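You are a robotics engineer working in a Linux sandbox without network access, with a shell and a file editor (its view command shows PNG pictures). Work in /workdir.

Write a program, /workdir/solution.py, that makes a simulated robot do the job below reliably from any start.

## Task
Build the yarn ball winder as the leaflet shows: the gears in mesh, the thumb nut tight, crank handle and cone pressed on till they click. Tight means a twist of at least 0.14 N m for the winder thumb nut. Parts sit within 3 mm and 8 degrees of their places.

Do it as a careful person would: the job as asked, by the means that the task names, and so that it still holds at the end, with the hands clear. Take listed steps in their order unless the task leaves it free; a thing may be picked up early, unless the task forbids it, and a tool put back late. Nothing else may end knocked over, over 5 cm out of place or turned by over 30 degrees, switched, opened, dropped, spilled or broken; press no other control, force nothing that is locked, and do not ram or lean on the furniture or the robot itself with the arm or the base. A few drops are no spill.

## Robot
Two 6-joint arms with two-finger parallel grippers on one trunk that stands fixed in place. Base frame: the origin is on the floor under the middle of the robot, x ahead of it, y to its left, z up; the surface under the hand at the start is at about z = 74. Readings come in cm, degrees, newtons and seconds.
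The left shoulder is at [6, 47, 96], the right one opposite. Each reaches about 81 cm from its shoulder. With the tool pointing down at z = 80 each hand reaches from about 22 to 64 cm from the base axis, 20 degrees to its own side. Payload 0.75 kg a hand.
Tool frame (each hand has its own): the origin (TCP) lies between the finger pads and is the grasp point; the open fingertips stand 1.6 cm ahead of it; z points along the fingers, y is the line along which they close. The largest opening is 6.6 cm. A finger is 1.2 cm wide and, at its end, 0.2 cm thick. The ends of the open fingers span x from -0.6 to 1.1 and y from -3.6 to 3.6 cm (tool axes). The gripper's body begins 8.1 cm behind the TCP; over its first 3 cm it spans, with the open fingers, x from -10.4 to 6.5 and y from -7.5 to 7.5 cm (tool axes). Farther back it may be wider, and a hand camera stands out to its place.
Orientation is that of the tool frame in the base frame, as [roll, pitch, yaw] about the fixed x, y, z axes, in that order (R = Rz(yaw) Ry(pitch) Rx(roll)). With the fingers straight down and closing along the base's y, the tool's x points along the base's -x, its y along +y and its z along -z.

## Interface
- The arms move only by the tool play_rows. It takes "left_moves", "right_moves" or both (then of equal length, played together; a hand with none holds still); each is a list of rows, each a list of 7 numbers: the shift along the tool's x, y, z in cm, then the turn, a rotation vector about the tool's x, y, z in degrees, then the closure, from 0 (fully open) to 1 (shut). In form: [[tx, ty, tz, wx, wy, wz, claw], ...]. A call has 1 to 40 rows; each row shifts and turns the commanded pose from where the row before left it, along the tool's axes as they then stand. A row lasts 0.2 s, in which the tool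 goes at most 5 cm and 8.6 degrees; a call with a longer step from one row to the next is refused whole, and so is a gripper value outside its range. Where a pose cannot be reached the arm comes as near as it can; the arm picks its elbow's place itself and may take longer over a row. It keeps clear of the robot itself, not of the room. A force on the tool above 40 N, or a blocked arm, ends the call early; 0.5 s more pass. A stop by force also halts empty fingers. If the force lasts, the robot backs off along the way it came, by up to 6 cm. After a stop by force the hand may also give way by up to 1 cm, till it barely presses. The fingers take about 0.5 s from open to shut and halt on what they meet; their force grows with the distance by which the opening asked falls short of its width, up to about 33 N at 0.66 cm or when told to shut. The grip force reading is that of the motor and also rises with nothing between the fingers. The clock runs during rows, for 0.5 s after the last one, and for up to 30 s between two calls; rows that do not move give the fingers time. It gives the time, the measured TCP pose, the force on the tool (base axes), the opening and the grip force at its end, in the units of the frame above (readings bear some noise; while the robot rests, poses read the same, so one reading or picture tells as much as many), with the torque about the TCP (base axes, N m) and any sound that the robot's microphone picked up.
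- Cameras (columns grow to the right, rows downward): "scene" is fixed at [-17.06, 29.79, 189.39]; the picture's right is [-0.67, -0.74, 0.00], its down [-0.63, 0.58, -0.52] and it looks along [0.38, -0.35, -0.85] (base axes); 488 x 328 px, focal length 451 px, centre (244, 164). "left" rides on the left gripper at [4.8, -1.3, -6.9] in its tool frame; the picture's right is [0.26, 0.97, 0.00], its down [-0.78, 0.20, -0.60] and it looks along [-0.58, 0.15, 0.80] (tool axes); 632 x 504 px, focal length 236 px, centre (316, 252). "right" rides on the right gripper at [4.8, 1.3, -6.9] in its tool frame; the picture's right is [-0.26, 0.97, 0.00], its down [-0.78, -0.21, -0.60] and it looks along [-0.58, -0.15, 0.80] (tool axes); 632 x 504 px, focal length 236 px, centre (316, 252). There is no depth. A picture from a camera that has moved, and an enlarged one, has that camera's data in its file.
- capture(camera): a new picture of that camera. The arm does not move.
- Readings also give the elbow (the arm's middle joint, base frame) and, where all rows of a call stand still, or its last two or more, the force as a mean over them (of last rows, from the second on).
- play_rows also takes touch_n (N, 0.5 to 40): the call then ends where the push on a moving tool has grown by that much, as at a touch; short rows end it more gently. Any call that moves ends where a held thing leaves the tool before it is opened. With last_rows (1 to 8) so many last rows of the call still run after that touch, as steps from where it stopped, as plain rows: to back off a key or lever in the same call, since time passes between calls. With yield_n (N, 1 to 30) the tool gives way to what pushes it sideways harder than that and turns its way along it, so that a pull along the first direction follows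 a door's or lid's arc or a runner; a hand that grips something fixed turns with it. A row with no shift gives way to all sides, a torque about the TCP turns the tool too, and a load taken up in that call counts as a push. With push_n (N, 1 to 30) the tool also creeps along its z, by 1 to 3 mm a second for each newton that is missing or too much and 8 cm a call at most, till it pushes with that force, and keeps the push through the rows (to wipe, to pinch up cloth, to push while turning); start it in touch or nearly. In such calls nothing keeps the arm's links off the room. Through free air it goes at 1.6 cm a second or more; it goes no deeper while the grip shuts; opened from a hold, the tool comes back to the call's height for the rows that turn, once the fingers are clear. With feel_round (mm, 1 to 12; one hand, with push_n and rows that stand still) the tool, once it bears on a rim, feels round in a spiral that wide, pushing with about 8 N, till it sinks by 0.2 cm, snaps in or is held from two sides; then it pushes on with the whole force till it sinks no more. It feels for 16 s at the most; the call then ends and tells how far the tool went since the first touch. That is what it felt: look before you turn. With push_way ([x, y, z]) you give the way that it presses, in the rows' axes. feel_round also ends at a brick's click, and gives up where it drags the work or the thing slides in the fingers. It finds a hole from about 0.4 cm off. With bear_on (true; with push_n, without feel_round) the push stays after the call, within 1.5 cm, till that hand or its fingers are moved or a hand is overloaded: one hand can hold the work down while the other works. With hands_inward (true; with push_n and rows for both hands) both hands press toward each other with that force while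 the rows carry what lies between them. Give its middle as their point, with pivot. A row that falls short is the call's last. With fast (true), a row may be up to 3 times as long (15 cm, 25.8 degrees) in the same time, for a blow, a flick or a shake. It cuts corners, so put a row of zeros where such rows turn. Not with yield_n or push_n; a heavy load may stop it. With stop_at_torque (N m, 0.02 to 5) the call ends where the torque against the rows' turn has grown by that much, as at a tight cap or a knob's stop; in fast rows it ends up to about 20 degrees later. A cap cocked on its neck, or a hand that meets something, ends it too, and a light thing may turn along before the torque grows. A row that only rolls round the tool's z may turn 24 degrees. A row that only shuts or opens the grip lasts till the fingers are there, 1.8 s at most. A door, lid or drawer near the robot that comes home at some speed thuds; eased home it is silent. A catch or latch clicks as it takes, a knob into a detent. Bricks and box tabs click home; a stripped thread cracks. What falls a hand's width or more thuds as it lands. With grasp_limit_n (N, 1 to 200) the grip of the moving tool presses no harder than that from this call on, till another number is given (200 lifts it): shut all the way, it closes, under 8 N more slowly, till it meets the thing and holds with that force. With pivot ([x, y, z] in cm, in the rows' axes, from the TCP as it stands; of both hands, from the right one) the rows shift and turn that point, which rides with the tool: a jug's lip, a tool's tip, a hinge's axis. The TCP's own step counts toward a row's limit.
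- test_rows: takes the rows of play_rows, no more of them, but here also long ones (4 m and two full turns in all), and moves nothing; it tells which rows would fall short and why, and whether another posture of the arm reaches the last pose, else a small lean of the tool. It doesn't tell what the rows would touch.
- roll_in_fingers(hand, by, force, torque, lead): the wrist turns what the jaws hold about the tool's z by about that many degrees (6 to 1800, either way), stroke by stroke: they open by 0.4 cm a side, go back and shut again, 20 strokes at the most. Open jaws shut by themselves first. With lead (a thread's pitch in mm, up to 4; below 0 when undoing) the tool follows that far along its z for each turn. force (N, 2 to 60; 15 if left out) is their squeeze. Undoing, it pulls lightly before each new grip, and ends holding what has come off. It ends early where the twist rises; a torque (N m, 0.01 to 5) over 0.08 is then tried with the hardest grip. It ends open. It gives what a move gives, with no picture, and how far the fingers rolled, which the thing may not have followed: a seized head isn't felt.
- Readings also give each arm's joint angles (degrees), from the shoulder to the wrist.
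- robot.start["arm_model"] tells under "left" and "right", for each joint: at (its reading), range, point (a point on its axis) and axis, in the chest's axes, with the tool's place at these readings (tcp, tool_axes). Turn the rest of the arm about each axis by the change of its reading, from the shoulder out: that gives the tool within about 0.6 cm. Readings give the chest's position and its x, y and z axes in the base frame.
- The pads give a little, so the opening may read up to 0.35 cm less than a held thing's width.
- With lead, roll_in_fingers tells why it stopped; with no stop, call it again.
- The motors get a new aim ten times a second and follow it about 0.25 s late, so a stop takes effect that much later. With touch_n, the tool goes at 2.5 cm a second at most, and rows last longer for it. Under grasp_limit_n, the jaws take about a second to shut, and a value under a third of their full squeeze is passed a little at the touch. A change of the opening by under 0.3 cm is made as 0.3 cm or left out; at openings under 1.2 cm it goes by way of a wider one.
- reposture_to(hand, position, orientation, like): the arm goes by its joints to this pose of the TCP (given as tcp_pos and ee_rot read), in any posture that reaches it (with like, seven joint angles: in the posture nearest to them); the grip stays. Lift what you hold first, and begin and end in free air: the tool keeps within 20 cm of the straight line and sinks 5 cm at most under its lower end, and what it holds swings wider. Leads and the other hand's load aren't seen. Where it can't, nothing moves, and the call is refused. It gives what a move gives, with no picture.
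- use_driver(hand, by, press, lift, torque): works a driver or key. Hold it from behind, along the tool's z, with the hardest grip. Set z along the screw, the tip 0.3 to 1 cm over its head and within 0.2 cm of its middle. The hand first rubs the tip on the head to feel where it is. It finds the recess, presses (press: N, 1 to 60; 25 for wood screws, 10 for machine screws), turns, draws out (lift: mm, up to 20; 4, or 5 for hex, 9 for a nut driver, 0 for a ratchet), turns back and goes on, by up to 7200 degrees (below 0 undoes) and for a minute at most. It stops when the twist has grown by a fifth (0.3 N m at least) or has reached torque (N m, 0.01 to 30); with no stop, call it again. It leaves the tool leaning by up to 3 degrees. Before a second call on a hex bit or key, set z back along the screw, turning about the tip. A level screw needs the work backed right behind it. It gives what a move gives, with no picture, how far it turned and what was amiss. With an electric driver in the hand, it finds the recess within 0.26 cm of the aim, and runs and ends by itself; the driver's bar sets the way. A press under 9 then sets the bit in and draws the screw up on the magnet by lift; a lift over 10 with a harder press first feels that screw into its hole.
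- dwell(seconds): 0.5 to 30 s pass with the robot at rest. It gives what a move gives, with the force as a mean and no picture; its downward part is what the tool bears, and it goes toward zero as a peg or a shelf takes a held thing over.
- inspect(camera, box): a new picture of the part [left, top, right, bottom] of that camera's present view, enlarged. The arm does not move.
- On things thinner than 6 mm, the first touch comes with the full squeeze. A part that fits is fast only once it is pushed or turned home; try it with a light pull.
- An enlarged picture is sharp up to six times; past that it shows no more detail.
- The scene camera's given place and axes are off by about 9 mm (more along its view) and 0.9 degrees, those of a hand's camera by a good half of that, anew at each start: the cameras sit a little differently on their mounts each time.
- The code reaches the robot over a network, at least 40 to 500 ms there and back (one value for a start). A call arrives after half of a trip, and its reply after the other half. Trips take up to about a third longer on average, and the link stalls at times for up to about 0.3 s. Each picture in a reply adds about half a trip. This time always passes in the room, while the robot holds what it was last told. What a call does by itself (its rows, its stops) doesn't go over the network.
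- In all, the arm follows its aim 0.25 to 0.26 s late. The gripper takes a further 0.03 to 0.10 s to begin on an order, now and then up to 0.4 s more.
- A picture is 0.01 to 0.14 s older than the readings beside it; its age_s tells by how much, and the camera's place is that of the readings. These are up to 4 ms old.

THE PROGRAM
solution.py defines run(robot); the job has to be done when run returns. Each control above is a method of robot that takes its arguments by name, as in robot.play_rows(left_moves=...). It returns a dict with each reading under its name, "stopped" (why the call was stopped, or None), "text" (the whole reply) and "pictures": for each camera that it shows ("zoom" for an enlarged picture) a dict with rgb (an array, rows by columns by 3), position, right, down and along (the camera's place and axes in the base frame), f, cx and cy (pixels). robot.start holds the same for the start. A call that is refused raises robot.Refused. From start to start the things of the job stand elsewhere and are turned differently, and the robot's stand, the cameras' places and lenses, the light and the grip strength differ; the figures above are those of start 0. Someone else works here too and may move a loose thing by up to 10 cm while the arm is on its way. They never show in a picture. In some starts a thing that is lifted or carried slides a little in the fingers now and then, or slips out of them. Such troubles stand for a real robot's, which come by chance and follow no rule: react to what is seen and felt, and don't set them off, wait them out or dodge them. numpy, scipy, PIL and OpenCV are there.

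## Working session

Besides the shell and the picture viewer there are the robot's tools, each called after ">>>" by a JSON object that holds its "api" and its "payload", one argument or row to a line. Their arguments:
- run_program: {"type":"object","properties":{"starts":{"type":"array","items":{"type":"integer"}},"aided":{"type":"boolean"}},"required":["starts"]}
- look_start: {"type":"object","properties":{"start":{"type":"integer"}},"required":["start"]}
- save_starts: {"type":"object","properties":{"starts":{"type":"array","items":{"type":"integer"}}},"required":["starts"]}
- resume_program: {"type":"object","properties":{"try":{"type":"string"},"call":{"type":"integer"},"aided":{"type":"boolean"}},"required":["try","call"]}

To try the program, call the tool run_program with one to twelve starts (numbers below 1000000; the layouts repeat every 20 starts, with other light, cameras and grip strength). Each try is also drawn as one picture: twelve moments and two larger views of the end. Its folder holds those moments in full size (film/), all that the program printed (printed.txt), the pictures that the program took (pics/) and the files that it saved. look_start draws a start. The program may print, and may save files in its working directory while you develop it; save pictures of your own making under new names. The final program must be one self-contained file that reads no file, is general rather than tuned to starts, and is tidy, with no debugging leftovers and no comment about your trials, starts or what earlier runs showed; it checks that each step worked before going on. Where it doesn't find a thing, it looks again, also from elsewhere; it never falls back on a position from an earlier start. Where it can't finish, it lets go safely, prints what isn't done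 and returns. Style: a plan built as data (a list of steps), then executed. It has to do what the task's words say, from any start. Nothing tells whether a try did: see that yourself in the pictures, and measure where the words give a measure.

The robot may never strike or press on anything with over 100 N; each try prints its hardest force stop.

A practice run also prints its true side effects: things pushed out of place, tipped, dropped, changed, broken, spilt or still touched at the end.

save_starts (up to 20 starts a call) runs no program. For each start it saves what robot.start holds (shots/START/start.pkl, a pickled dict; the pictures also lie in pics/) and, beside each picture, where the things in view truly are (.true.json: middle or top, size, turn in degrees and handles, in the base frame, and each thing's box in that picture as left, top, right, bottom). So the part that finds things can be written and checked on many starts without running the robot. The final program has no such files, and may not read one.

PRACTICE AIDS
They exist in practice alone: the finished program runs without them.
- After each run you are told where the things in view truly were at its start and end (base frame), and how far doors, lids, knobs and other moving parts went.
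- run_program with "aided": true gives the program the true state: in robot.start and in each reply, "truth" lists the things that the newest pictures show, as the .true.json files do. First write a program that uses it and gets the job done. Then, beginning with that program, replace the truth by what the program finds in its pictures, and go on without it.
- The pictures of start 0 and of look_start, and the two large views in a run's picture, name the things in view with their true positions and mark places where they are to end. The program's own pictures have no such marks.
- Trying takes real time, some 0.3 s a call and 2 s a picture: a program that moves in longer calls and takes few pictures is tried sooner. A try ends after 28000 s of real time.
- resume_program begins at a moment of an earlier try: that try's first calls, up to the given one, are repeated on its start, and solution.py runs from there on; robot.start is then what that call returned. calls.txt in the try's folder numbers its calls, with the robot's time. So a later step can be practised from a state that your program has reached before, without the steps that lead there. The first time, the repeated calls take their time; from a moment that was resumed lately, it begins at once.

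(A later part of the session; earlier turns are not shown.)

```bash
cd /workdir && cat m/h_looking.py m/e_things.py
```

```text
# ---------------------------------------------------------------- looking

OVERVIEWS = {"right": [((27, -36, 106), 15, 0), ((41, -38, 106), 15, 12), ((44, -18, 106), 15, 28),
                       ((38, -12, 104), 20, 8), ((26, -10, 106), 15, 0)],
             "left": [((27, 16, 106), -15, 0), ((41, 16, 106), -15, 14)]}
SECOND_VIEWS = {"right": [((30, -46, 101), 0, 0), ((48, -40, 101), 0, 20), ((48, -24, 101), 40, 25),
                          ((34, -24, 101), -20, 0), ((42, -4, 101), 50, 25)],
                "left": [((46, 18, 101), -30, 28), ((40, 2, 101), -50, 25), ((28, 4, 101), -30, 0)]}
WANTED = ((LARGE_GEAR, 1), (HOLDER, 1), (GUIDE, 1), (SMALL_GEAR, 1), (CONE, 1), (SPACER, 2), (NUT, 1), (CRANK, 1))
CONVINCING, PLAUSIBLE = 0.72, 0.6


def enlarged(arm, box):
    return arm.robot.inspect(camera=arm.side, box=[int(edge) for edge in box])["pictures"]["zoom"]


def look(arm, points):
    """A view that is enlarged as far as it can be and still show the points."""
    size = arm.picture_size
    local = apply(invert(arm.pose @ arm.mount(arm.errors)), points)
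    pixels = np.clip(local[:, :2] / np.maximum(local[:, 2:], 1) * arm.focal + size / 2, 0, size)
    span = size * np.clip(((np.ptp(pixels, axis=0) + 24) / size).max(), 0.25, 1)
    corner = np.clip((pixels.min(0) + pixels.max(0) - span) / 2, 0, size - span)
    return View(arm, enlarged(arm, np.r_[corner, corner + span].round()))


def surroundings(thing, margin):
    """The corners of a box that reaches margin beyond the thing, sideways."""
    corners = apply(thing.pose, thing.shape.corners)
    return np.concatenate([corners + [x, y, 0] for x in (-margin, margin) for y in (-margin, margin)])


def overview(arm):
    """All that the camera sees beyond the fingers, put together from two enlarged halves."""
    width, height = arm.picture_size
    halves = [enlarged(arm, (left, 0, left + width / 2, height / 2)) for left in (0, width / 2)]
    left, right = [np.asarray(half["rgb"], float) for half in halves]
    right *= np.median((left[:, -1] + 1) / (right[:, 0] + 1), axis=0)
    return View(arm, {**halves[0], "rgb": np.hstack([left, right]).clip(0, 255).astype(np.uint8)})


def sweep(bench, stations, fingers=None):
    """Overviews from all the stations. If given, fingers collects close views of each hand's fingertips."""
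    views = []
    for arm in bench.arms:
        for number, station in enumerate(stations[arm.side]):
            bench.travel(arm, hand_pose(*station))
            if arm.claw:
                arm.grip(FULL_OPENING)
            views.append(overview(arm))
            if fingers is not None and number < 3:
                fingers[arm].append(View(arm, enlarged(arm, np.r_[0.25 * arm.picture_size, 0.75 * arm.picture_size])))
    return views


def vantages(bench, arm, point, distance):
    """Reachable, clear hand poses from which the camera sees the point at that distance, past the fingers."""
    mount = arm.mount(arm.errors)
    aim = apply(mount, unit(np.array([0, -0.45, 1])) * distance)
    poses = np.array([hand_pose(point, heading, tilt) @ frame(place=-aim)
                      for heading in range(-180, 180, 20) for tilt in (0, 12, 24, 36, 48, -12, -24, -36)])
    poses = poses[joint_room(joints_for(arm.shoulder, poses)) > 6 * DEG]
    return poses[bench.room(poses, hand_points(FULL_OPENING)) > 1] if len(poses) else poses


def varied(arm, poses, count):
    """That many of the poses, in postures as different as may be."""
    if not len(poses):
        return []
    joints, chosen = joints_for(arm.shoulder, poses) * [2, 2, 2, 1, 1, 0.5], []
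    apart = np.linalg.norm(joints - np.median(joints, axis=0), axis=1) * -1
    while len(chosen) < min(count, len(poses)):
        chosen.append(apart.argmax())
        apart = np.linalg.norm(joints[:, None] - joints[chosen], axis=2).min(1)
    return sorted(poses[chosen], key=lambda pose: joints_for(arm.shoulder, pose)[5])


def calibrate_on(bench, marks, views, fingers, reaches):
    for reach in reaches:
        sightings = [sight_mark(view, mark, reach) for view in views for mark in marks]
        calibrate(bench.arms, marks, fingers + [seen for seen in sightings if seen])
        for view in views:
            view.update()
    bench.home = bench.base.pose


def views_of(bench, arm, mark, count):
    """That many views of a landmark in different postures: from close by, or from further off if need be."""
    poses = []
    for distance in (25, 33, 41):
        poses += list(vantages(bench, arm, mark.middle, distance)) if len(poses) < 2 * count else []
    for pose in varied(arm, np.array(poses), count):
        bench.travel(arm, pose)
        yield look(arm, surroundings(mark, 1))


def find_things(bench, views, enough, disturbed=True):
    """Adds what is still missing and shows in the views with enough merit; returns whether all is there then."""
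    for kind, count in WANTED:
        finds = candidates(bench, views, kind, disturbed)
        while len(bench.named(kind.name)) < count and (find := next(finds, None)):
            thing = Thing(kind, settled(kind, find.pose))
            known, in_vain = [sum(other.kind is kind and np.linalg.norm(thing.middle - other.middle) < 1.5
                                  for other in others) for others in (bench.things, bench.mirages)]
            if find.merit - 0.05 * in_vain > enough and not known:
                note("found", thing, find.merit, thing.middle, tilt_of(thing.pose) / DEG)
                bench.things.append(thing)
    return all(len(bench.named(kind.name)) == count for kind, count in WANTED)


def candidates(bench, views, kind, disturbed):
    """What may be of the kind: first where and how it is to be expected, then however it may have fallen."""
    screens, families = bench.things, [attitudes(kind, rest) for rest in kind.rests]
    table, floor = ground(bench.edge), ground(bench.edge, screens)
    if kind is HOLDER:
        yield from detect(views, FULL_HOLDER, families, screens, table)
    for holder in bench.named(HOLDER.name) if kind is GUIDE else ():
        yield Find(holder.pose @ GUIDE_IN_HOLDER, 0.1 + merit_of(views, kind, holder.pose @ GUIDE_IN_HOLDER, screens))
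    tops = [apply(bench.base.pose, (x, 0, DECK)) for x in (-9, 0, 9)]
    disguised = kind.colour == BASE.colour
    yield from detect(views, kind, families if disturbed else families[:1], screens, table, tops * disguised)
    tops += [apply(gear.pose, (x, 0, 1)) for gear in bench.named(LARGE_GEAR.name) for x in (-4, 4)]
    yield from detect(views, kind, families, screens, floor, tops, 5)
    if kind.grips and disturbed:
        yield from detect(views, kind, [slants(kind)], screens, floor, tops * disguised, 2)


def seek_missing(bench):
    """Seeks what is missing: first around the place where a part was lost, then all over the table."""
    arm, lost, views = bench.arm, bench.lost, []
    bench.floor, bench.lost = HIGH_FLOOR, None
    try:
        for pose in varied(arm, vantages(bench, arm, lost.middle, 30), 2) if lost else ():
            bench.travel(arm, pose)
            arm.grip(FULL_OPENING)
            views.append(look(arm, surroundings(lost, 11)))
        for stations in (OVERVIEWS, SECOND_VIEWS):
            if find_things(bench, views, CONVINCING):
                return
            views += sweep(bench, stations)
        find_things(bench, views, PLAUSIBLE)
    finally:
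        bench.floor = LOW_FLOOR


def survey(bench):
    """Finds the base, calibrates both arms on it and on the guide's holder, and finds all the parts."""
    right, left = bench.arms
    for arm in bench.arms:
        arm.anchor()
    del bench.things[1:]
    close_views = {arm: [] for arm in bench.arms}
    views = sweep(bench, OVERVIEWS, close_views)
    fingers = [sight_fingers(close_views.pop(arm)) for arm in bench.arms]
    pose = find_base(views)
    if pose is None:
        views += sweep(bench, SECOND_VIEWS)
        pose = find_base(views)
    if pose is None:
        raise Setback("the base is nowhere to be seen")
    bench.base = Thing(BASE, pose)
    calibrate_on(bench, [bench.base], views, fingers, (5, 1.5))
    bench.edge = table_edge(views, bench.things, bench.base.middle[0] - 7)
    leaflet = find_leaflet(max(views, key=lambda view: view.camera[0, 2]))
    bench.things += [bench.base] + ([] if leaflet is None else [Thing(LEAFLET, leaflet)])
    finds = detect(views, FULL_HOLDER, [attitudes(HOLDER, frame())], bench.things, ground(bench.edge))
    holders = [Thing(FULL_HOLDER, find.pose) for find in finds[:1]]
    for arm, mark, count in [(left, holder, 4) for holder in holders] + [(left, bench.base, 3), (right, bench.base, 6)]:
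        views += views_of(bench, arm, mark, count)
    calibrate_on(bench, [bench.base] + holders, views, fingers, (3, 1, 0.4))
    note("edge", float(bench.edge), len(holders))
    if not find_things(bench, views, PLAUSIBLE, disturbed=False):
        find_things(bench, views + sweep(bench, SECOND_VIEWS), PLAUSIBLE)
    bench.floor = LOW_FLOOR

# ---------------------------------------------------------------- the things of the job

# colour: ranges of log(red / green), log(green / blue) and log(green), each relative to the table.
# size: radius of the patch of colour that gives it away. rests: how it may lie on a flat top, the likeliest first.
# spins: the turns about its own axis that are worth trying. twins: how many such turns look much alike.
# grips: where the fingers may take it.
Kind = namedtuple("Kind", "name shape colour size rests spins twins grips", defaults=([0], 1, ()))

# height: where on the axis. width: the thing's width there. floor: the fingertips stay above this
# height of the upright thing. sides: from how many sides it can be taken. leans: of the fingers to its axis.
# skews: of the fingers to a lying rod. spare: the further opening that this needs.
# depth: how far the fingertips reach past the axis at most. cost: how much the grip is to be avoided.
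Grip = namedtuple("Grip", "height width floor sides leans skews spare depth cost", defaults=((0,), 0, 1.6, 0))

BROWN = ((0.28, 1.0), (0.03, 0.8), (-3, 0.0))
TAN = ((0.1, 0.55), (0.25, 1.1), (-1, 1))
BRASS = ((-0.12, 0.6), (0.22, 3), (-1.2, 2))
RED = ((0.75, 3), (-0.4, 0.55), (-3, 0.3))
BLACK = ((-0.25, 0.25), (-0.3, 0.3), (-4, -0.25))
CREAM = ((-0.1, 0.12), (-0.02, 0.35), (0.15, 2))
GREEN = ((-0.4, -0.07), (-0.08, 0.28), (-1.6, 0.1))

UPRIGHT = [frame()]
STEEP = (0, 8, 16, 24, 32, 40, 46, 52)
ANY_LEAN = STEEP + (58, 66, 74, 82, 90, 98, 106, 114, 122, 130, 138)
FROM_BELOW = tuple(180 - lean for lean in STEEP)


def lying(tilt, height, roll=0):
    return frame(rot_y(tilt * DEG) @ rot_z(roll * DEG), (0, 0, height))


GUIDE_IN_HOLDER = frame(place=(-3, 0, 1.8))
BASE = Kind("base", base_shape(), BROWN, 7, UPRIGHT, around(90)[:45], 2)
LEAFLET = Kind("leaflet", leaflet_shape(), CREAM, 12, UPRIGHT, np.arange(-115, -64, 3) * DEG)
FULL_HOLDER = Kind("holder", holder_shape().add(guide_shape(), GUIDE_IN_HOLDER), GREEN, 3.2, UPRIGHT, around(60))
HOLDER = Kind("holder", holder_shape(), GREEN, 3.2, UPRIGHT, around(60))
SPACER = Kind("spacer", spacer_shape(), BRASS, 1.1, [frame(), lying(90, 1.1)], grips=[Grip(1.0, 2.2, 0, 24, ANY_LEAN)])
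NUT = Kind("thumb nut", nut_shape(), BLACK, 1.4, [frame(), lying(90, 1.42), lying(180, 1.3)], around(96)[:4],
           grips=[Grip(1.2, 2.8, 0.1, 24, ANY_LEAN), Grip(0.36, 2.8, -9, 24, FROM_BELOW, cost=1)])
SMALL_GEAR = Kind("small gear", small_gear_shape(), RED, 2.8, UPRIGHT, around(70)[:5],
                  grips=[Grip(2.15, 3.2, 1.0, 28, STEEP)])
LARGE_GEAR = Kind("large gear", large_gear_shape(), TAN, 6.3, UPRIGHT, around(128)[:4], 32,
                  grips=[Grip(2.4, 3.0, 1.05, 32, STEEP)])
CRANK = Kind("crank handle", crank_shape(), BROWN, 1.4, [lying(87.3, 0.79), frame()],
             grips=[Grip(3.75, 1.92, 0, 48, ANY_LEAN), Grip(1.3, 1.58, 0, 24, ANY_LEAN, depth=0.6, cost=3),
                    Grip(2.45, 4.9, -9, 2, ANY_LEAN, skews=(90,), cost=4),
                    Grip(3.3, 1.8, 0, 2, ANY_LEAN, skews=(-48, -36, -24, 24, 36, 48), spare=2.2, cost=8)])
CONE = Kind("cone", cone_shape(), CREAM, 3.2, [lying(102, 3.42), frame()], grips=[Grip(6.2, 3.42, 0, 36, ANY_LEAN)])
GUIDE = Kind("yarn guide", guide_shape(), TAN, 1.8,
             [lying(90, 0.8 + 0.2 * (n % 2), 90 * n) for n in range(4)] + [lying(0, 1.6)], around(12)[:6],
             grips=[Grip(3.4, 1.9, 0, 4, ANY_LEAN), Grip(4.8, 1.9, 0, 4, ANY_LEAN, cost=0.5),
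                    Grip(6.3, 1.9, 0, 4, ANY_LEAN, cost=1), Grip(6.3, 1.9, 0, 4, ANY_LEAN, depth=0.5, cost=2)])
TOOTHED = (NUT, SMALL_GEAR, LARGE_GEAR)


class Thing:
    """A thing and where it is: on its own, or carried by an arm or by another thing.

    seat is set once a part has been brought to its place on the winder, fitted once it is home there.
    halts counts how often it has been set down, misses how often it has failed to go in since then.
    tried holds the tool poses in which a hand has set out to take it without getting it.
    """

    def __init__(self, kind, pose):
        self.kind, self.shape, self.name = kind, kind.shape, kind.name
        self.seat, self.fitted, self.halts, self.misses, self.tried = None, False, 0, 0, []
        self.put(pose)

    def put(self, pose, carrier=None):
        self.carrier = carrier
        self.local = pose if carrier is None else invert(carrier.pose) @ pose

    @property
    def pose(self):
        return self.local if self.carrier is None else self.carrier.pose @ self.local

    @property
    def middle(self):
        return apply(self.pose, self.shape.middle)


def resting(kind, rest, place, heading=0.0):
    """The pose in which the thing rests with its middle over place."""
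    pose = frame(rot_z(heading)) @ rest
    return shifted(pose, place - apply(pose, kind.shape.middle) * [1, 1, 0])


def attitudes(kind, rest):
    """The poses in this rest that are worth trying."""
    return [frame(rot_z(heading)) @ rest for heading in (kind.spins if abs(rest[2, 2]) > 0.99 else around(48))]


def slants(kind):
    """Poses at a slant that are worth trying, as when the thing has fallen against another."""
    step, most = (6, 43) if kind is LARGE_GEAR else (12, 61) if kind is SMALL_GEAR else (15, 166)
    poses = [frame(rot_z(heading) @ rot_y(tilt * DEG) @ rot_z(spin - heading * (kind in TOOTHED)))
             for tilt in range(step, most, step) for heading in around(int(360 / step * np.sin(tilt * DEG)) + 1)
             for spin in (kind.spins if kind is not NUT else [0])]
    return [shifted(pose, -apply(pose, kind.shape.corners)[:, 2].min() * UP) for pose in poses]


def levelled(kind, pose):
    """The same pose of a smooth round thing, but rolled so that its y axis is level. A spacer has no wrong end."""
    if kind is SPACER and pose[2, 2] < 0:
        pose = pose @ frame(rot_x(np.pi), UP)
    if kind not in (SPACER, CRANK, CONE) or tilt_of(pose) < 45 * DEG:
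        return pose
    return frame(rot_z(np.arctan2(pose[1, 2], pose[0, 2])) @ rot_y(tilt_of(pose)), pose[:3, 3])


def rest_near(kind, pose, height=None):
    """The pose of resting, at that height if one is given, that is very near this pose; or None."""
    middle = apply(pose, kind.shape.middle)
    for rest in kind.rests:
        spin = 0 if kind is GUIDE else np.arctan2(pose[2, 1], pose[2, 0]) - np.arctan2(rest[2, 1], rest[2, 0])
        up = pose[:3, :3] @ rot_z(spin) @ rest[2, :3]
        rise = 0 if height is None else height + apply(rest, kind.shape.middle)[2] - middle[2]
        if up[2] > np.cos(8 * DEG) and abs(rise) < 0.7:
            return twist(np.r_[rise * UP, np.cross(up, UP)], middle) @ pose
    return None


def settled(kind, pose):
    """The measured pose, put to rest on the table or on the base if it is very near that."""
    rests = [rest_near(kind, levelled(kind, pose), height) for height in (TABLE, TABLE + DECK)]
    return next((rest for rest in rests if rest is not None), levelled(kind, pose))
```

```bash
cd /workdir && cat m/i_planning.py m/l_steps.py m/w_plan.py
```

```text
# ---------------------------------------------------------------- planning a move

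# host: what the part sits on. place: where, in the host's frame. depth: how far it slides on.
# turns: gives the turns about its axis that the part may have there.
# catch: how far above its place it stops until it is screwed or pressed home. lean: the hand's greatest lean there.
Seat = namedtuple("Seat", "host place depth turns catch lean", defaults=(0.0, 90))

# grasp: the tool's pose in the part's frame. width: the part's, between the fingers.
# opening: that of the fingers as they come and go. goal: the pose that the part is to have.
# seat: the seat in which the move ends; None for a halt on the table.
Move = namedtuple("Move", "part arm grasp width opening cost goal seat", defaults=(None, None))

STAND_OFFS = (8.0, 3.0)
HOVER = 0.7
FINGER_GAPS = ((1.3, 0.0), (0.6, 3.0))
PAD_MIDDLE = 0.2
DETOUR_COST, DEAD_END_COST, TILT_COST, SHAKY_COST, MISS_COST, RETRY_COST = 1.5, 12.0, 2.5, 5.0, 12.0, 1.5


def any_turn(bench):
    return around(24)


def either_way(bench):
    return around(2)


def pin_outwards(bench):
    """The large gear's turns that keep its pin away from the small gear."""
    return np.arange(-105, 106, 7.5) * DEG


def in_mesh(bench):
    """The small gear's turns at which its teeth fall between those of the large gear."""
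    large = heading_of(invert(bench.base.pose) @ bench.named(LARGE_GEAR.name)[0].pose)
    return (np.pi - 32 * large) / 14 + around(14)


def seated_poses(bench, seat):
    host = bench.named(seat.host.name)[0]
    place = apply(host.pose, seat.place)
    return np.array([frame(bench.base.pose[:3, :3] @ rot_z(turn), place) for turn in seat.turns(bench)])


@cache
def hand_hull(opening):
    points = hand_points(opening)
    return points[ConvexHull(points[:, :3]).vertices]


def above_table(tools, opening):
    hull = hand_hull(opening)
    return (tools[:, 2, :3] @ hull[:, :3].T - hull[:, 3]).min(1) + tools[:, 2, 3] > LOW_FLOOR


def grasps_of(part, grip, opening):
    """The tool's poses in the part's frame, with the fingertips as deep as the part and its support allow."""
    def depth(height, tool):
        corner = abs(tool[2, :2]) @ [0.67, opening / 2 + 0.3]
        return (height - 0.17 - corner) / max(-tool[2, 2], 0.01)

    aim = np.array([0, 0, grip.height])
    above_support = apply(part.pose, aim)[2] - apply(part.pose, part.shape.corners)[:, 2].min()
    grasps = []
    for skew, side, lean in product(grip.skews, around(grip.sides), np.union1d(grip.leans, np.negative(grip.leans))):
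        own = frame(rot_x(skew * DEG) @ rot_z(side) @ rot_y(np.pi - lean * DEG), aim)
        deep = min(depth(grip.height - grip.floor, own), depth(above_support, part.pose @ own), grip.depth)
        if deep > 0.35 and (part.pose @ own)[2, 2] < 0.1 and (not skew or tilt_of(part.pose) > 45 * DEG):
            grasps.append(own @ frame(place=(-PAD_MIDDLE, 0, deep - 1.6)))
    grasps = np.array(grasps).reshape(-1, 4, 4)
    return grasps[above_table(part.pose @ grasps, opening)]


def lean_of(tools):
    return np.arccos(np.clip(-tools[..., 2, 2], -1, 1)) / DEG


def lean_cost(tools, easy_lean):
    """Leaning costs a little, and soon a lot once the hand comes down near the table."""
    return (lean_of(tools) / easy_lean) ** 2 + (np.maximum(lean_of(tools) - 50, 0) / 12) ** 2


def lift_of(part):
    """How far the part has to rise before it is free."""
    return 1.0 + (part.seat.depth if part.seat else 1.6 if part.kind is GUIDE else 0.2)


def stations_cost(arm, stations):
    """The strain of working through the stations, and the joint angles at the first."""
    joints = [joints_for(arm.shoulder, tools) - arm.errors[:6] for tools in stations]
    smooth = np.max([abs(q - joints[0]).max(-1) for q in joints], axis=0) < 45 * DEG
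    return np.where(smooth, np.max([strain(q) for q in joints], axis=0), np.inf), joints[0]


def crowding(bench, stations, points, left_out=()):
    """The cost of little room around the hand: high if it may graze something, infinite if it would hit it."""
    room = np.min([bench.room(tools, points, left_out) for tools in stations], axis=0)
    return np.interp(room, (-0.3, -0.01, 0, 0.4), (25, 10, 0.4, 0), left=np.inf)


def taking_costs(bench, arm, picks, lift, points, left_out=()):
    """For each tool pose, the cost of closing in on it and lifting a part from there."""
    stations = [picks, shifted(picks, UP * lift)] + [backed(picks, by) for by in STAND_OFFS]
    costs = stations_cost(arm, stations)[0]
    usable = np.isfinite(costs)
    if usable.any():
        costs[usable] += crowding(bench, [tools[usable] for tools in stations], points, left_out)
    return 0.7 * costs + lean_cost(picks, 60)


def grips_on(bench, part, gap):
    """All the ways in which a hand could grip the part as it lies, whatever is around it."""
    for grip in part.kind.grips:
        opening = round(grip.width + grip.spare + gap, 2)
        grasps = grasps_of(part, grip, opening)
        for arm in bench.arms if len(grasps) else ():
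            yield Move(part, arm, grasps, grip.width, opening, grip.cost)


def ways_to_take(bench, part, gap):
    """The grips on the part that are in reach and clear of everything; for a held part, the one that it is in."""
    if part.carrier in bench.arms:
        arm = part.carrier
        return [Move(part, arm, invert(part.local), arm.opening, min(round(arm.opening + gap, 1), FULL_OPENING), 0.0)]
    ways = []
    for grips in () if bench.arm.held else grips_on(bench, part, gap):
        picks = part.pose @ grips.grasp
        costs = taking_costs(bench, grips.arm, picks, lift_of(part), hand_points(grips.opening))
        for tried in part.tried:
            costs += RETRY_COST * (np.linalg.norm(picks - tried, axis=1) < (0.4, 0.4, 0.4, 1)).all(1)
        ways += [grips._replace(grasp=grasp, cost=grips.cost + cost)
                 for grasp, cost in zip(grips.grasp, costs) if np.isfinite(cost)]
    return ways


def blindness(way):
    """The cost of a grip in which the camera looks along a tall part, so that its lower end is hidden."""
    eye, heights = (way.grasp @ way.arm.given_mount)[:3, 3], way.part.shape.corners[:, 2]
    return 0.5 * np.ptp(heights) * max(1 - np.arctan2(np.hypot(*eye[:2]), eye[2] - heights.min()) / (20 * DEG), 0)


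def rise_at(seat):
    """From how far above its goal a part comes straight down: on a seat, or (None) on the table."""
    return HOVER + (seat.depth if seat else 0.6)


def ways_to_goals(way, goals, penalties, seat, count=40):
    """The cheapest moves that begin with this grip and end within reach and above the table."""
    if not seat and way.part.kind not in (GUIDE, LARGE_GEAR):
        goals = goals @ frame(rot_z(-np.arctan2(way.grasp[1, 2], way.grasp[0, 2])))
    tools = goals @ way.grasp
    cost, joints = stations_cost(way.arm, [tools, shifted(tools, UP * rise_at(seat)), backed(tools, 4)])
    cost += lean_cost(tools, 25) + blindness(way) if seat else lean_cost(tools, 60)
    cost[(lean_of(tools) > (seat.lean if seat else 90) + 1) | ~above_table(tools, way.opening)] = np.inf
    cost += way.cost + penalties + 0.03 * abs(joints - joints_for(way.arm.shoulder, way.part.pose @ way.grasp)).sum(-1)
    return [way._replace(goal=goals[k], cost=cost[k], seat=seat)
            for k in np.argsort(cost)[:count] if np.isfinite(cost[k])]


def placing_cost(bench, move):
    """The move's cost, with that of the crowding where it ends. The part may fall the last little way."""
    tool = shifted(move.goal @ move.grasp, 0.2 * UP)
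    stations = np.array([tool, shifted(tool, UP * rise_at(move.seat)), backed(tool, 4)])
    return move.cost + crowding(bench, [stations], hand_points(move.opening), [move.part]).max()


def has_route(bench, move):
    part = move.part
    lifted = shifted(part.pose @ move.grasp, UP * (0 if move.arm.held else lift_of(part)))
    points = moving_points(round(move.width, 1), part, invert(move.grasp))
    return bench.route(move.arm, lifted, shifted(move.goal @ move.grasp, UP * rise_at(move.seat)), points, [part])


def best_move(bench, part, goals, penalties, seat=None):
    """The cheapest way to take the part and bring it to one of the goals; or None."""
    best = None
    for gap, surcharge in FINGER_GAPS:
        if not len(goals) or (best and best.cost < surcharge + 2):
            break
        moves = [move for way in ways_to_take(bench, part, gap)
                 for move in ways_to_goals(way, goals, penalties + surcharge, seat)]
        routes = 0
        for move in sorted(moves, key=lambda option: option.cost)[:1500]:
            to_beat = best.cost - 0.02 if best else np.inf
            if routes > 25 or move.cost > to_beat:
                break
            move = move._replace(cost=placing_cost(bench, move))
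            if move.cost < to_beat:
                routes += 1
                best = move if has_route(bench, move) else best
    return best


def onward_costs(bench, part, poses, goals, penalties, seat=None):
    """For poses in which the part rests alike, the cost of bringing it from there to one of the goals."""
    there, costs = Thing(part.kind, poses[0]), np.full(len(poses), np.inf)
    for grips in grips_on(bench, there, FINGER_GAPS[0][0]):
        if grips.cost >= 2:
            continue
        moves = [move._replace(part=part) for grasp in grips.grasp
                 for move in ways_to_goals(grips._replace(grasp=grasp), goals, penalties, seat, 3)]
        good = {}
        for move in sorted(moves, key=lambda option: option.cost)[:150]:
            lean = round(lean_of(move.grasp)), np.sign(move.grasp[2, 0]), part.kind is GUIDE and round(move.grasp[0, 1])
            if len(good) < 8 and lean not in good and placing_cost(bench, move) < move.cost + 1:
                good[lean] = move
        for move in good.values():
            costs = np.minimum(costs, move.cost + taking_costs(bench, move.arm, poses @ move.grasp, lift_of(there),
                                                               hand_points(move.opening)[::5], [part]))
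    return costs


def resting_places(bench, part, seat):
    """Poses on free parts of the table, each with the cost of going on from there."""
    kind, shoulder = part.kind, bench.arms[0].shoulder
    places = np.array([[x, y, TABLE] for x in np.arange(26, 60, 2.5) for y in np.arange(-52, 12, 2.5)])
    gaps = np.min([thing.shape.distance(apply(invert(thing.pose), places + UP * height))
                   for thing in bench.others(part) for height in (0.5, 4)], axis=0)
    gaps = np.minimum(gaps, places[:, 0] - bench.edge - 1.5) - kind.shape.radius
    costs = 0.3 * np.maximum(5 - gaps, 0) + 0.012 * np.linalg.norm(places - part.middle, axis=1)
    remote = (np.maximum(abs(np.linalg.norm((places - shoulder)[:, :2], axis=1) - 43) - 5, 0) / 8) ** 2
    chosen = []
    for index in np.argsort(costs + 0.3 * remote):
        if gaps[index] > 1.5 and all(np.linalg.norm(places[index] - places[other]) > 3 for other in chosen):
            chosen.append(index)
    chosen = np.repeat(chosen[:50], 12).astype(int)
    goals, penalties = np.zeros((0, 4, 4)), np.zeros(0)
    for rest in sorted(kind.rests, key=tilt_of) if len(chosen) else ():
        poses = np.array([resting(kind, rest, places[index], n * 30 * DEG) for n, index in enumerate(chosen)])
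        onward = onward_costs(bench, part, poses, seated_poses(bench, seat), 0, seat) if seat else np.inf
        if seat and len(goals) and onward.min() > penalties.min() + DETOUR_COST + 1:
            easiest = np.argsort(penalties)[:100]
            onward = np.minimum(onward, onward_costs(bench, part, poses, goals[easiest], penalties[easiest] + DETOUR_COST))
        onward = np.minimum(onward, DEAD_END_COST + remote[chosen] + TILT_COST * tilt_of(rest))
        shaky = SHAKY_COST * (kind is GUIDE and tilt_of(rest) < DEG)
        goals, penalties = np.r_[goals, poses], np.r_[penalties, costs[chosen] + onward + shaky]
    return goals, penalties


def move_aside(bench, part, seat=None):
    """A move to a free place on the table; if a seat is given, to one from which that is easily reached."""
    return best_move(bench, part, *resting_places(bench, part, seat))


def next_move(bench, part, seat):
    """The move to the seat; or to a halt on the table, if that makes the seat much easier to reach; or None."""
    direct = best_move(bench, part, seated_poses(bench, seat), MISS_COST * part.misses, seat)
    reluctance = 0.5 + DETOUR_COST * max(part.halts - 1, 0) + 14 * (part.kind is GUIDE and tilt_of(part.pose) < 45 * DEG)
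    if direct and direct.cost < reluctance + 2:
        return direct
    aside = move_aside(bench, part, seat)
    return aside if aside and (not direct or aside.cost + reluctance < direct.cost) else direct


def choose_move(bench, parts, seat):
    """The best move for one of the parts; failing that, a move that takes a neighbour out of the way."""
    held = [bench.arm.held] if bench.arm.held else []
    moves = [next_move(bench, part, seat) for part in parts if part in held or not held]
    if not any(moves):
        others = held or [thing for thing in bench.loose() if thing not in parts and thing.kind is not GUIDE
                          and min(gap_between(thing, other) for other in [*parts, bench.base]) < 4]
        moves = [move_aside(bench, thing) for thing in others]
    if not any(moves):
        for part in parts if not held else ():
            bench.lose(part)
        raise Setback(f"there is no way to move the {parts[0].name}")
    return min(filter(None, moves), key=lambda move: move.cost)


def gap_between(a, b):
    skins = [apply(invert(one.pose) @ other.pose, np.r_[other.shape.corners, other.shape.points])
             for one, other in ((a, b), (b, a))]
    return min(a.shape.distance(skins[0]).min(), b.shape.distance(skins[1]).min())


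def in_the_way(bench, part, stand_ins):
    """Whether the part lies on something, or the stand-ins would touch it or shut it in."""
    if rest_near(part.kind, part.pose, TABLE) is None:
        return True
    return bool(stand_ins) and (min(gap_between(part, other) for other in stand_ins) < 1 or not move_aside(bench, part))


def clearing_move(bench, seats):
    """Builds the winder in thought; returns a move for the first part that has to make room, or None."""
    things, stand_ins = bench.things, []
    for kind, seat in seats:
        for part in bench.loose(kind) if kind is not GUIDE else ():
            bench.things = stand_ins + things
            places = in_the_way(bench, part, stand_ins) and resting_places(bench, part, seat)
            bench.things = things
            move = places and best_move(bench, part, *places)
            if move:
                return move
        bench.things = stand_ins + things
        poses = seated_poses(bench, seat)
        bench.things = things
        stand_ins.append(Thing(kind, poses[len(poses) // 2]))
    return None


# ---------------------------------------------------------------- the steps

def make_room(bench):
    """Moves aside the parts that lie on the base, or that the growing winder would touch or shut in."""
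    for _ in range(10):
        if bench.lost:
            seek_missing(bench)
        move = clearing_move(bench, [step.arguments for step in PLAN if step.arguments])
        if move is None:
            return
        perform(bench, move)


def count_as_fitted(bench, part):
    put_on_seat(bench, part, 0)
    part.fitted = True


def slide_on(bench, kind, seat):
    count_as_fitted(bench, put_on(bench, kind, seat))


def screw_on(bench, kind, seat):
    nut = put_on(bench, kind, seat)
    screw_down(bench, nut)
    if height_over_seat(bench, nut) > 0.3:
        raise Setback("the thumb nut has jammed too high up")
    count_as_fitted(bench, nut)


def press_on(bench, kind, seat):
    part = put_on(bench, kind, seat)
    if not has_clicked(bench):
        press_home(bench, part)
    count_as_fitted(bench, part)


def clear_hands(bench):
    """Puts down whatever is still held, and takes both hands away."""
    arm, part = bench.arm, bench.arm.held
    if part:
        move = move_aside(bench, part)
        if move:
            set_down(bench, move)
        else:
            drop = TABLE - apply(part.pose, part.shape.corners)[:, 2].min()
            arm.glide(shifted(arm.pose, drop * UP), step=0.3)
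            let_go(arm, arm.opening + 1)
            withdraw(bench)
    bench.travel(arm, PARKING[arm.side])


# ---------------------------------------------------------------- the plan

Step = namedtuple("Step", "title action arguments", defaults=((),))

PLAN = [
    Step("find the base and the parts", survey),
    Step("make room around the base", make_room),
    Step("spacer on the plain axle", slide_on, (SPACER, Seat(BASE, (*PLAIN_AXLE, DECK), 4.17, any_turn))),
    Step("spacer on the threaded axle", slide_on, (SPACER, Seat(BASE, (*THREADED_AXLE, DECK), 5.1, any_turn))),
    Step("large gear on the threaded axle", slide_on,
         (LARGE_GEAR, Seat(BASE, (*THREADED_AXLE, DECK + 1), 4.1, pin_outwards))),
    Step("small gear on the plain axle, in mesh", slide_on,
         (SMALL_GEAR, Seat(BASE, (*PLAIN_AXLE, DECK + 1), 3.17, in_mesh))),
    Step("thumb nut screwed on tight", screw_on,
         (NUT, Seat(BASE, (*THREADED_AXLE, DECK + 3.87), 1.23, any_turn, catch=0.83, lean=6))),
    Step("crank handle pressed on to the large gear's pin", press_on,
         (CRANK, Seat(LARGE_GEAR, (*CRANK_PIN, 1.2), 2.2, any_turn, catch=0.12))),
    Step("cone pressed on to the small gear", press_on,
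         (CONE, Seat(SMALL_GEAR, (0, 0, 2.15), 1.85, any_turn, catch=0.2))),
    Step("yarn guide in its slot", slide_on, (GUIDE, Seat(BASE, (*MORTISE, DECK), 1.6, either_way))),
]
LAST_STEP = Step("hands clear", clear_hands)
TRIES = 10


def carry_out(bench, step, after_setback=False):
    """Does the step, trying again after each setback; returns whether it got done."""
    for _ in range(TRIES):
        try:
            if after_setback:
                recover(bench)
            step.action(bench, *step.arguments)
            return True
        except (Setback, bench.robot.Refused, np.linalg.LinAlgError) as setback:
            print(f"{step.title}: {setback}")
            note("SETBACK", str(setback)[:150])
            after_setback = True
    return False


def run(robot):
    bench = Bench(robot)
    left = list(PLAN)
    while left and carry_out(bench, left[0]):
        left.pop(0)
    if not carry_out(bench, LAST_STEP, after_setback=bool(left)):
        left.append(LAST_STEP)
    print("Not done: " + "; ".join(step.title for step in left) if left else "The winder is built.")
```

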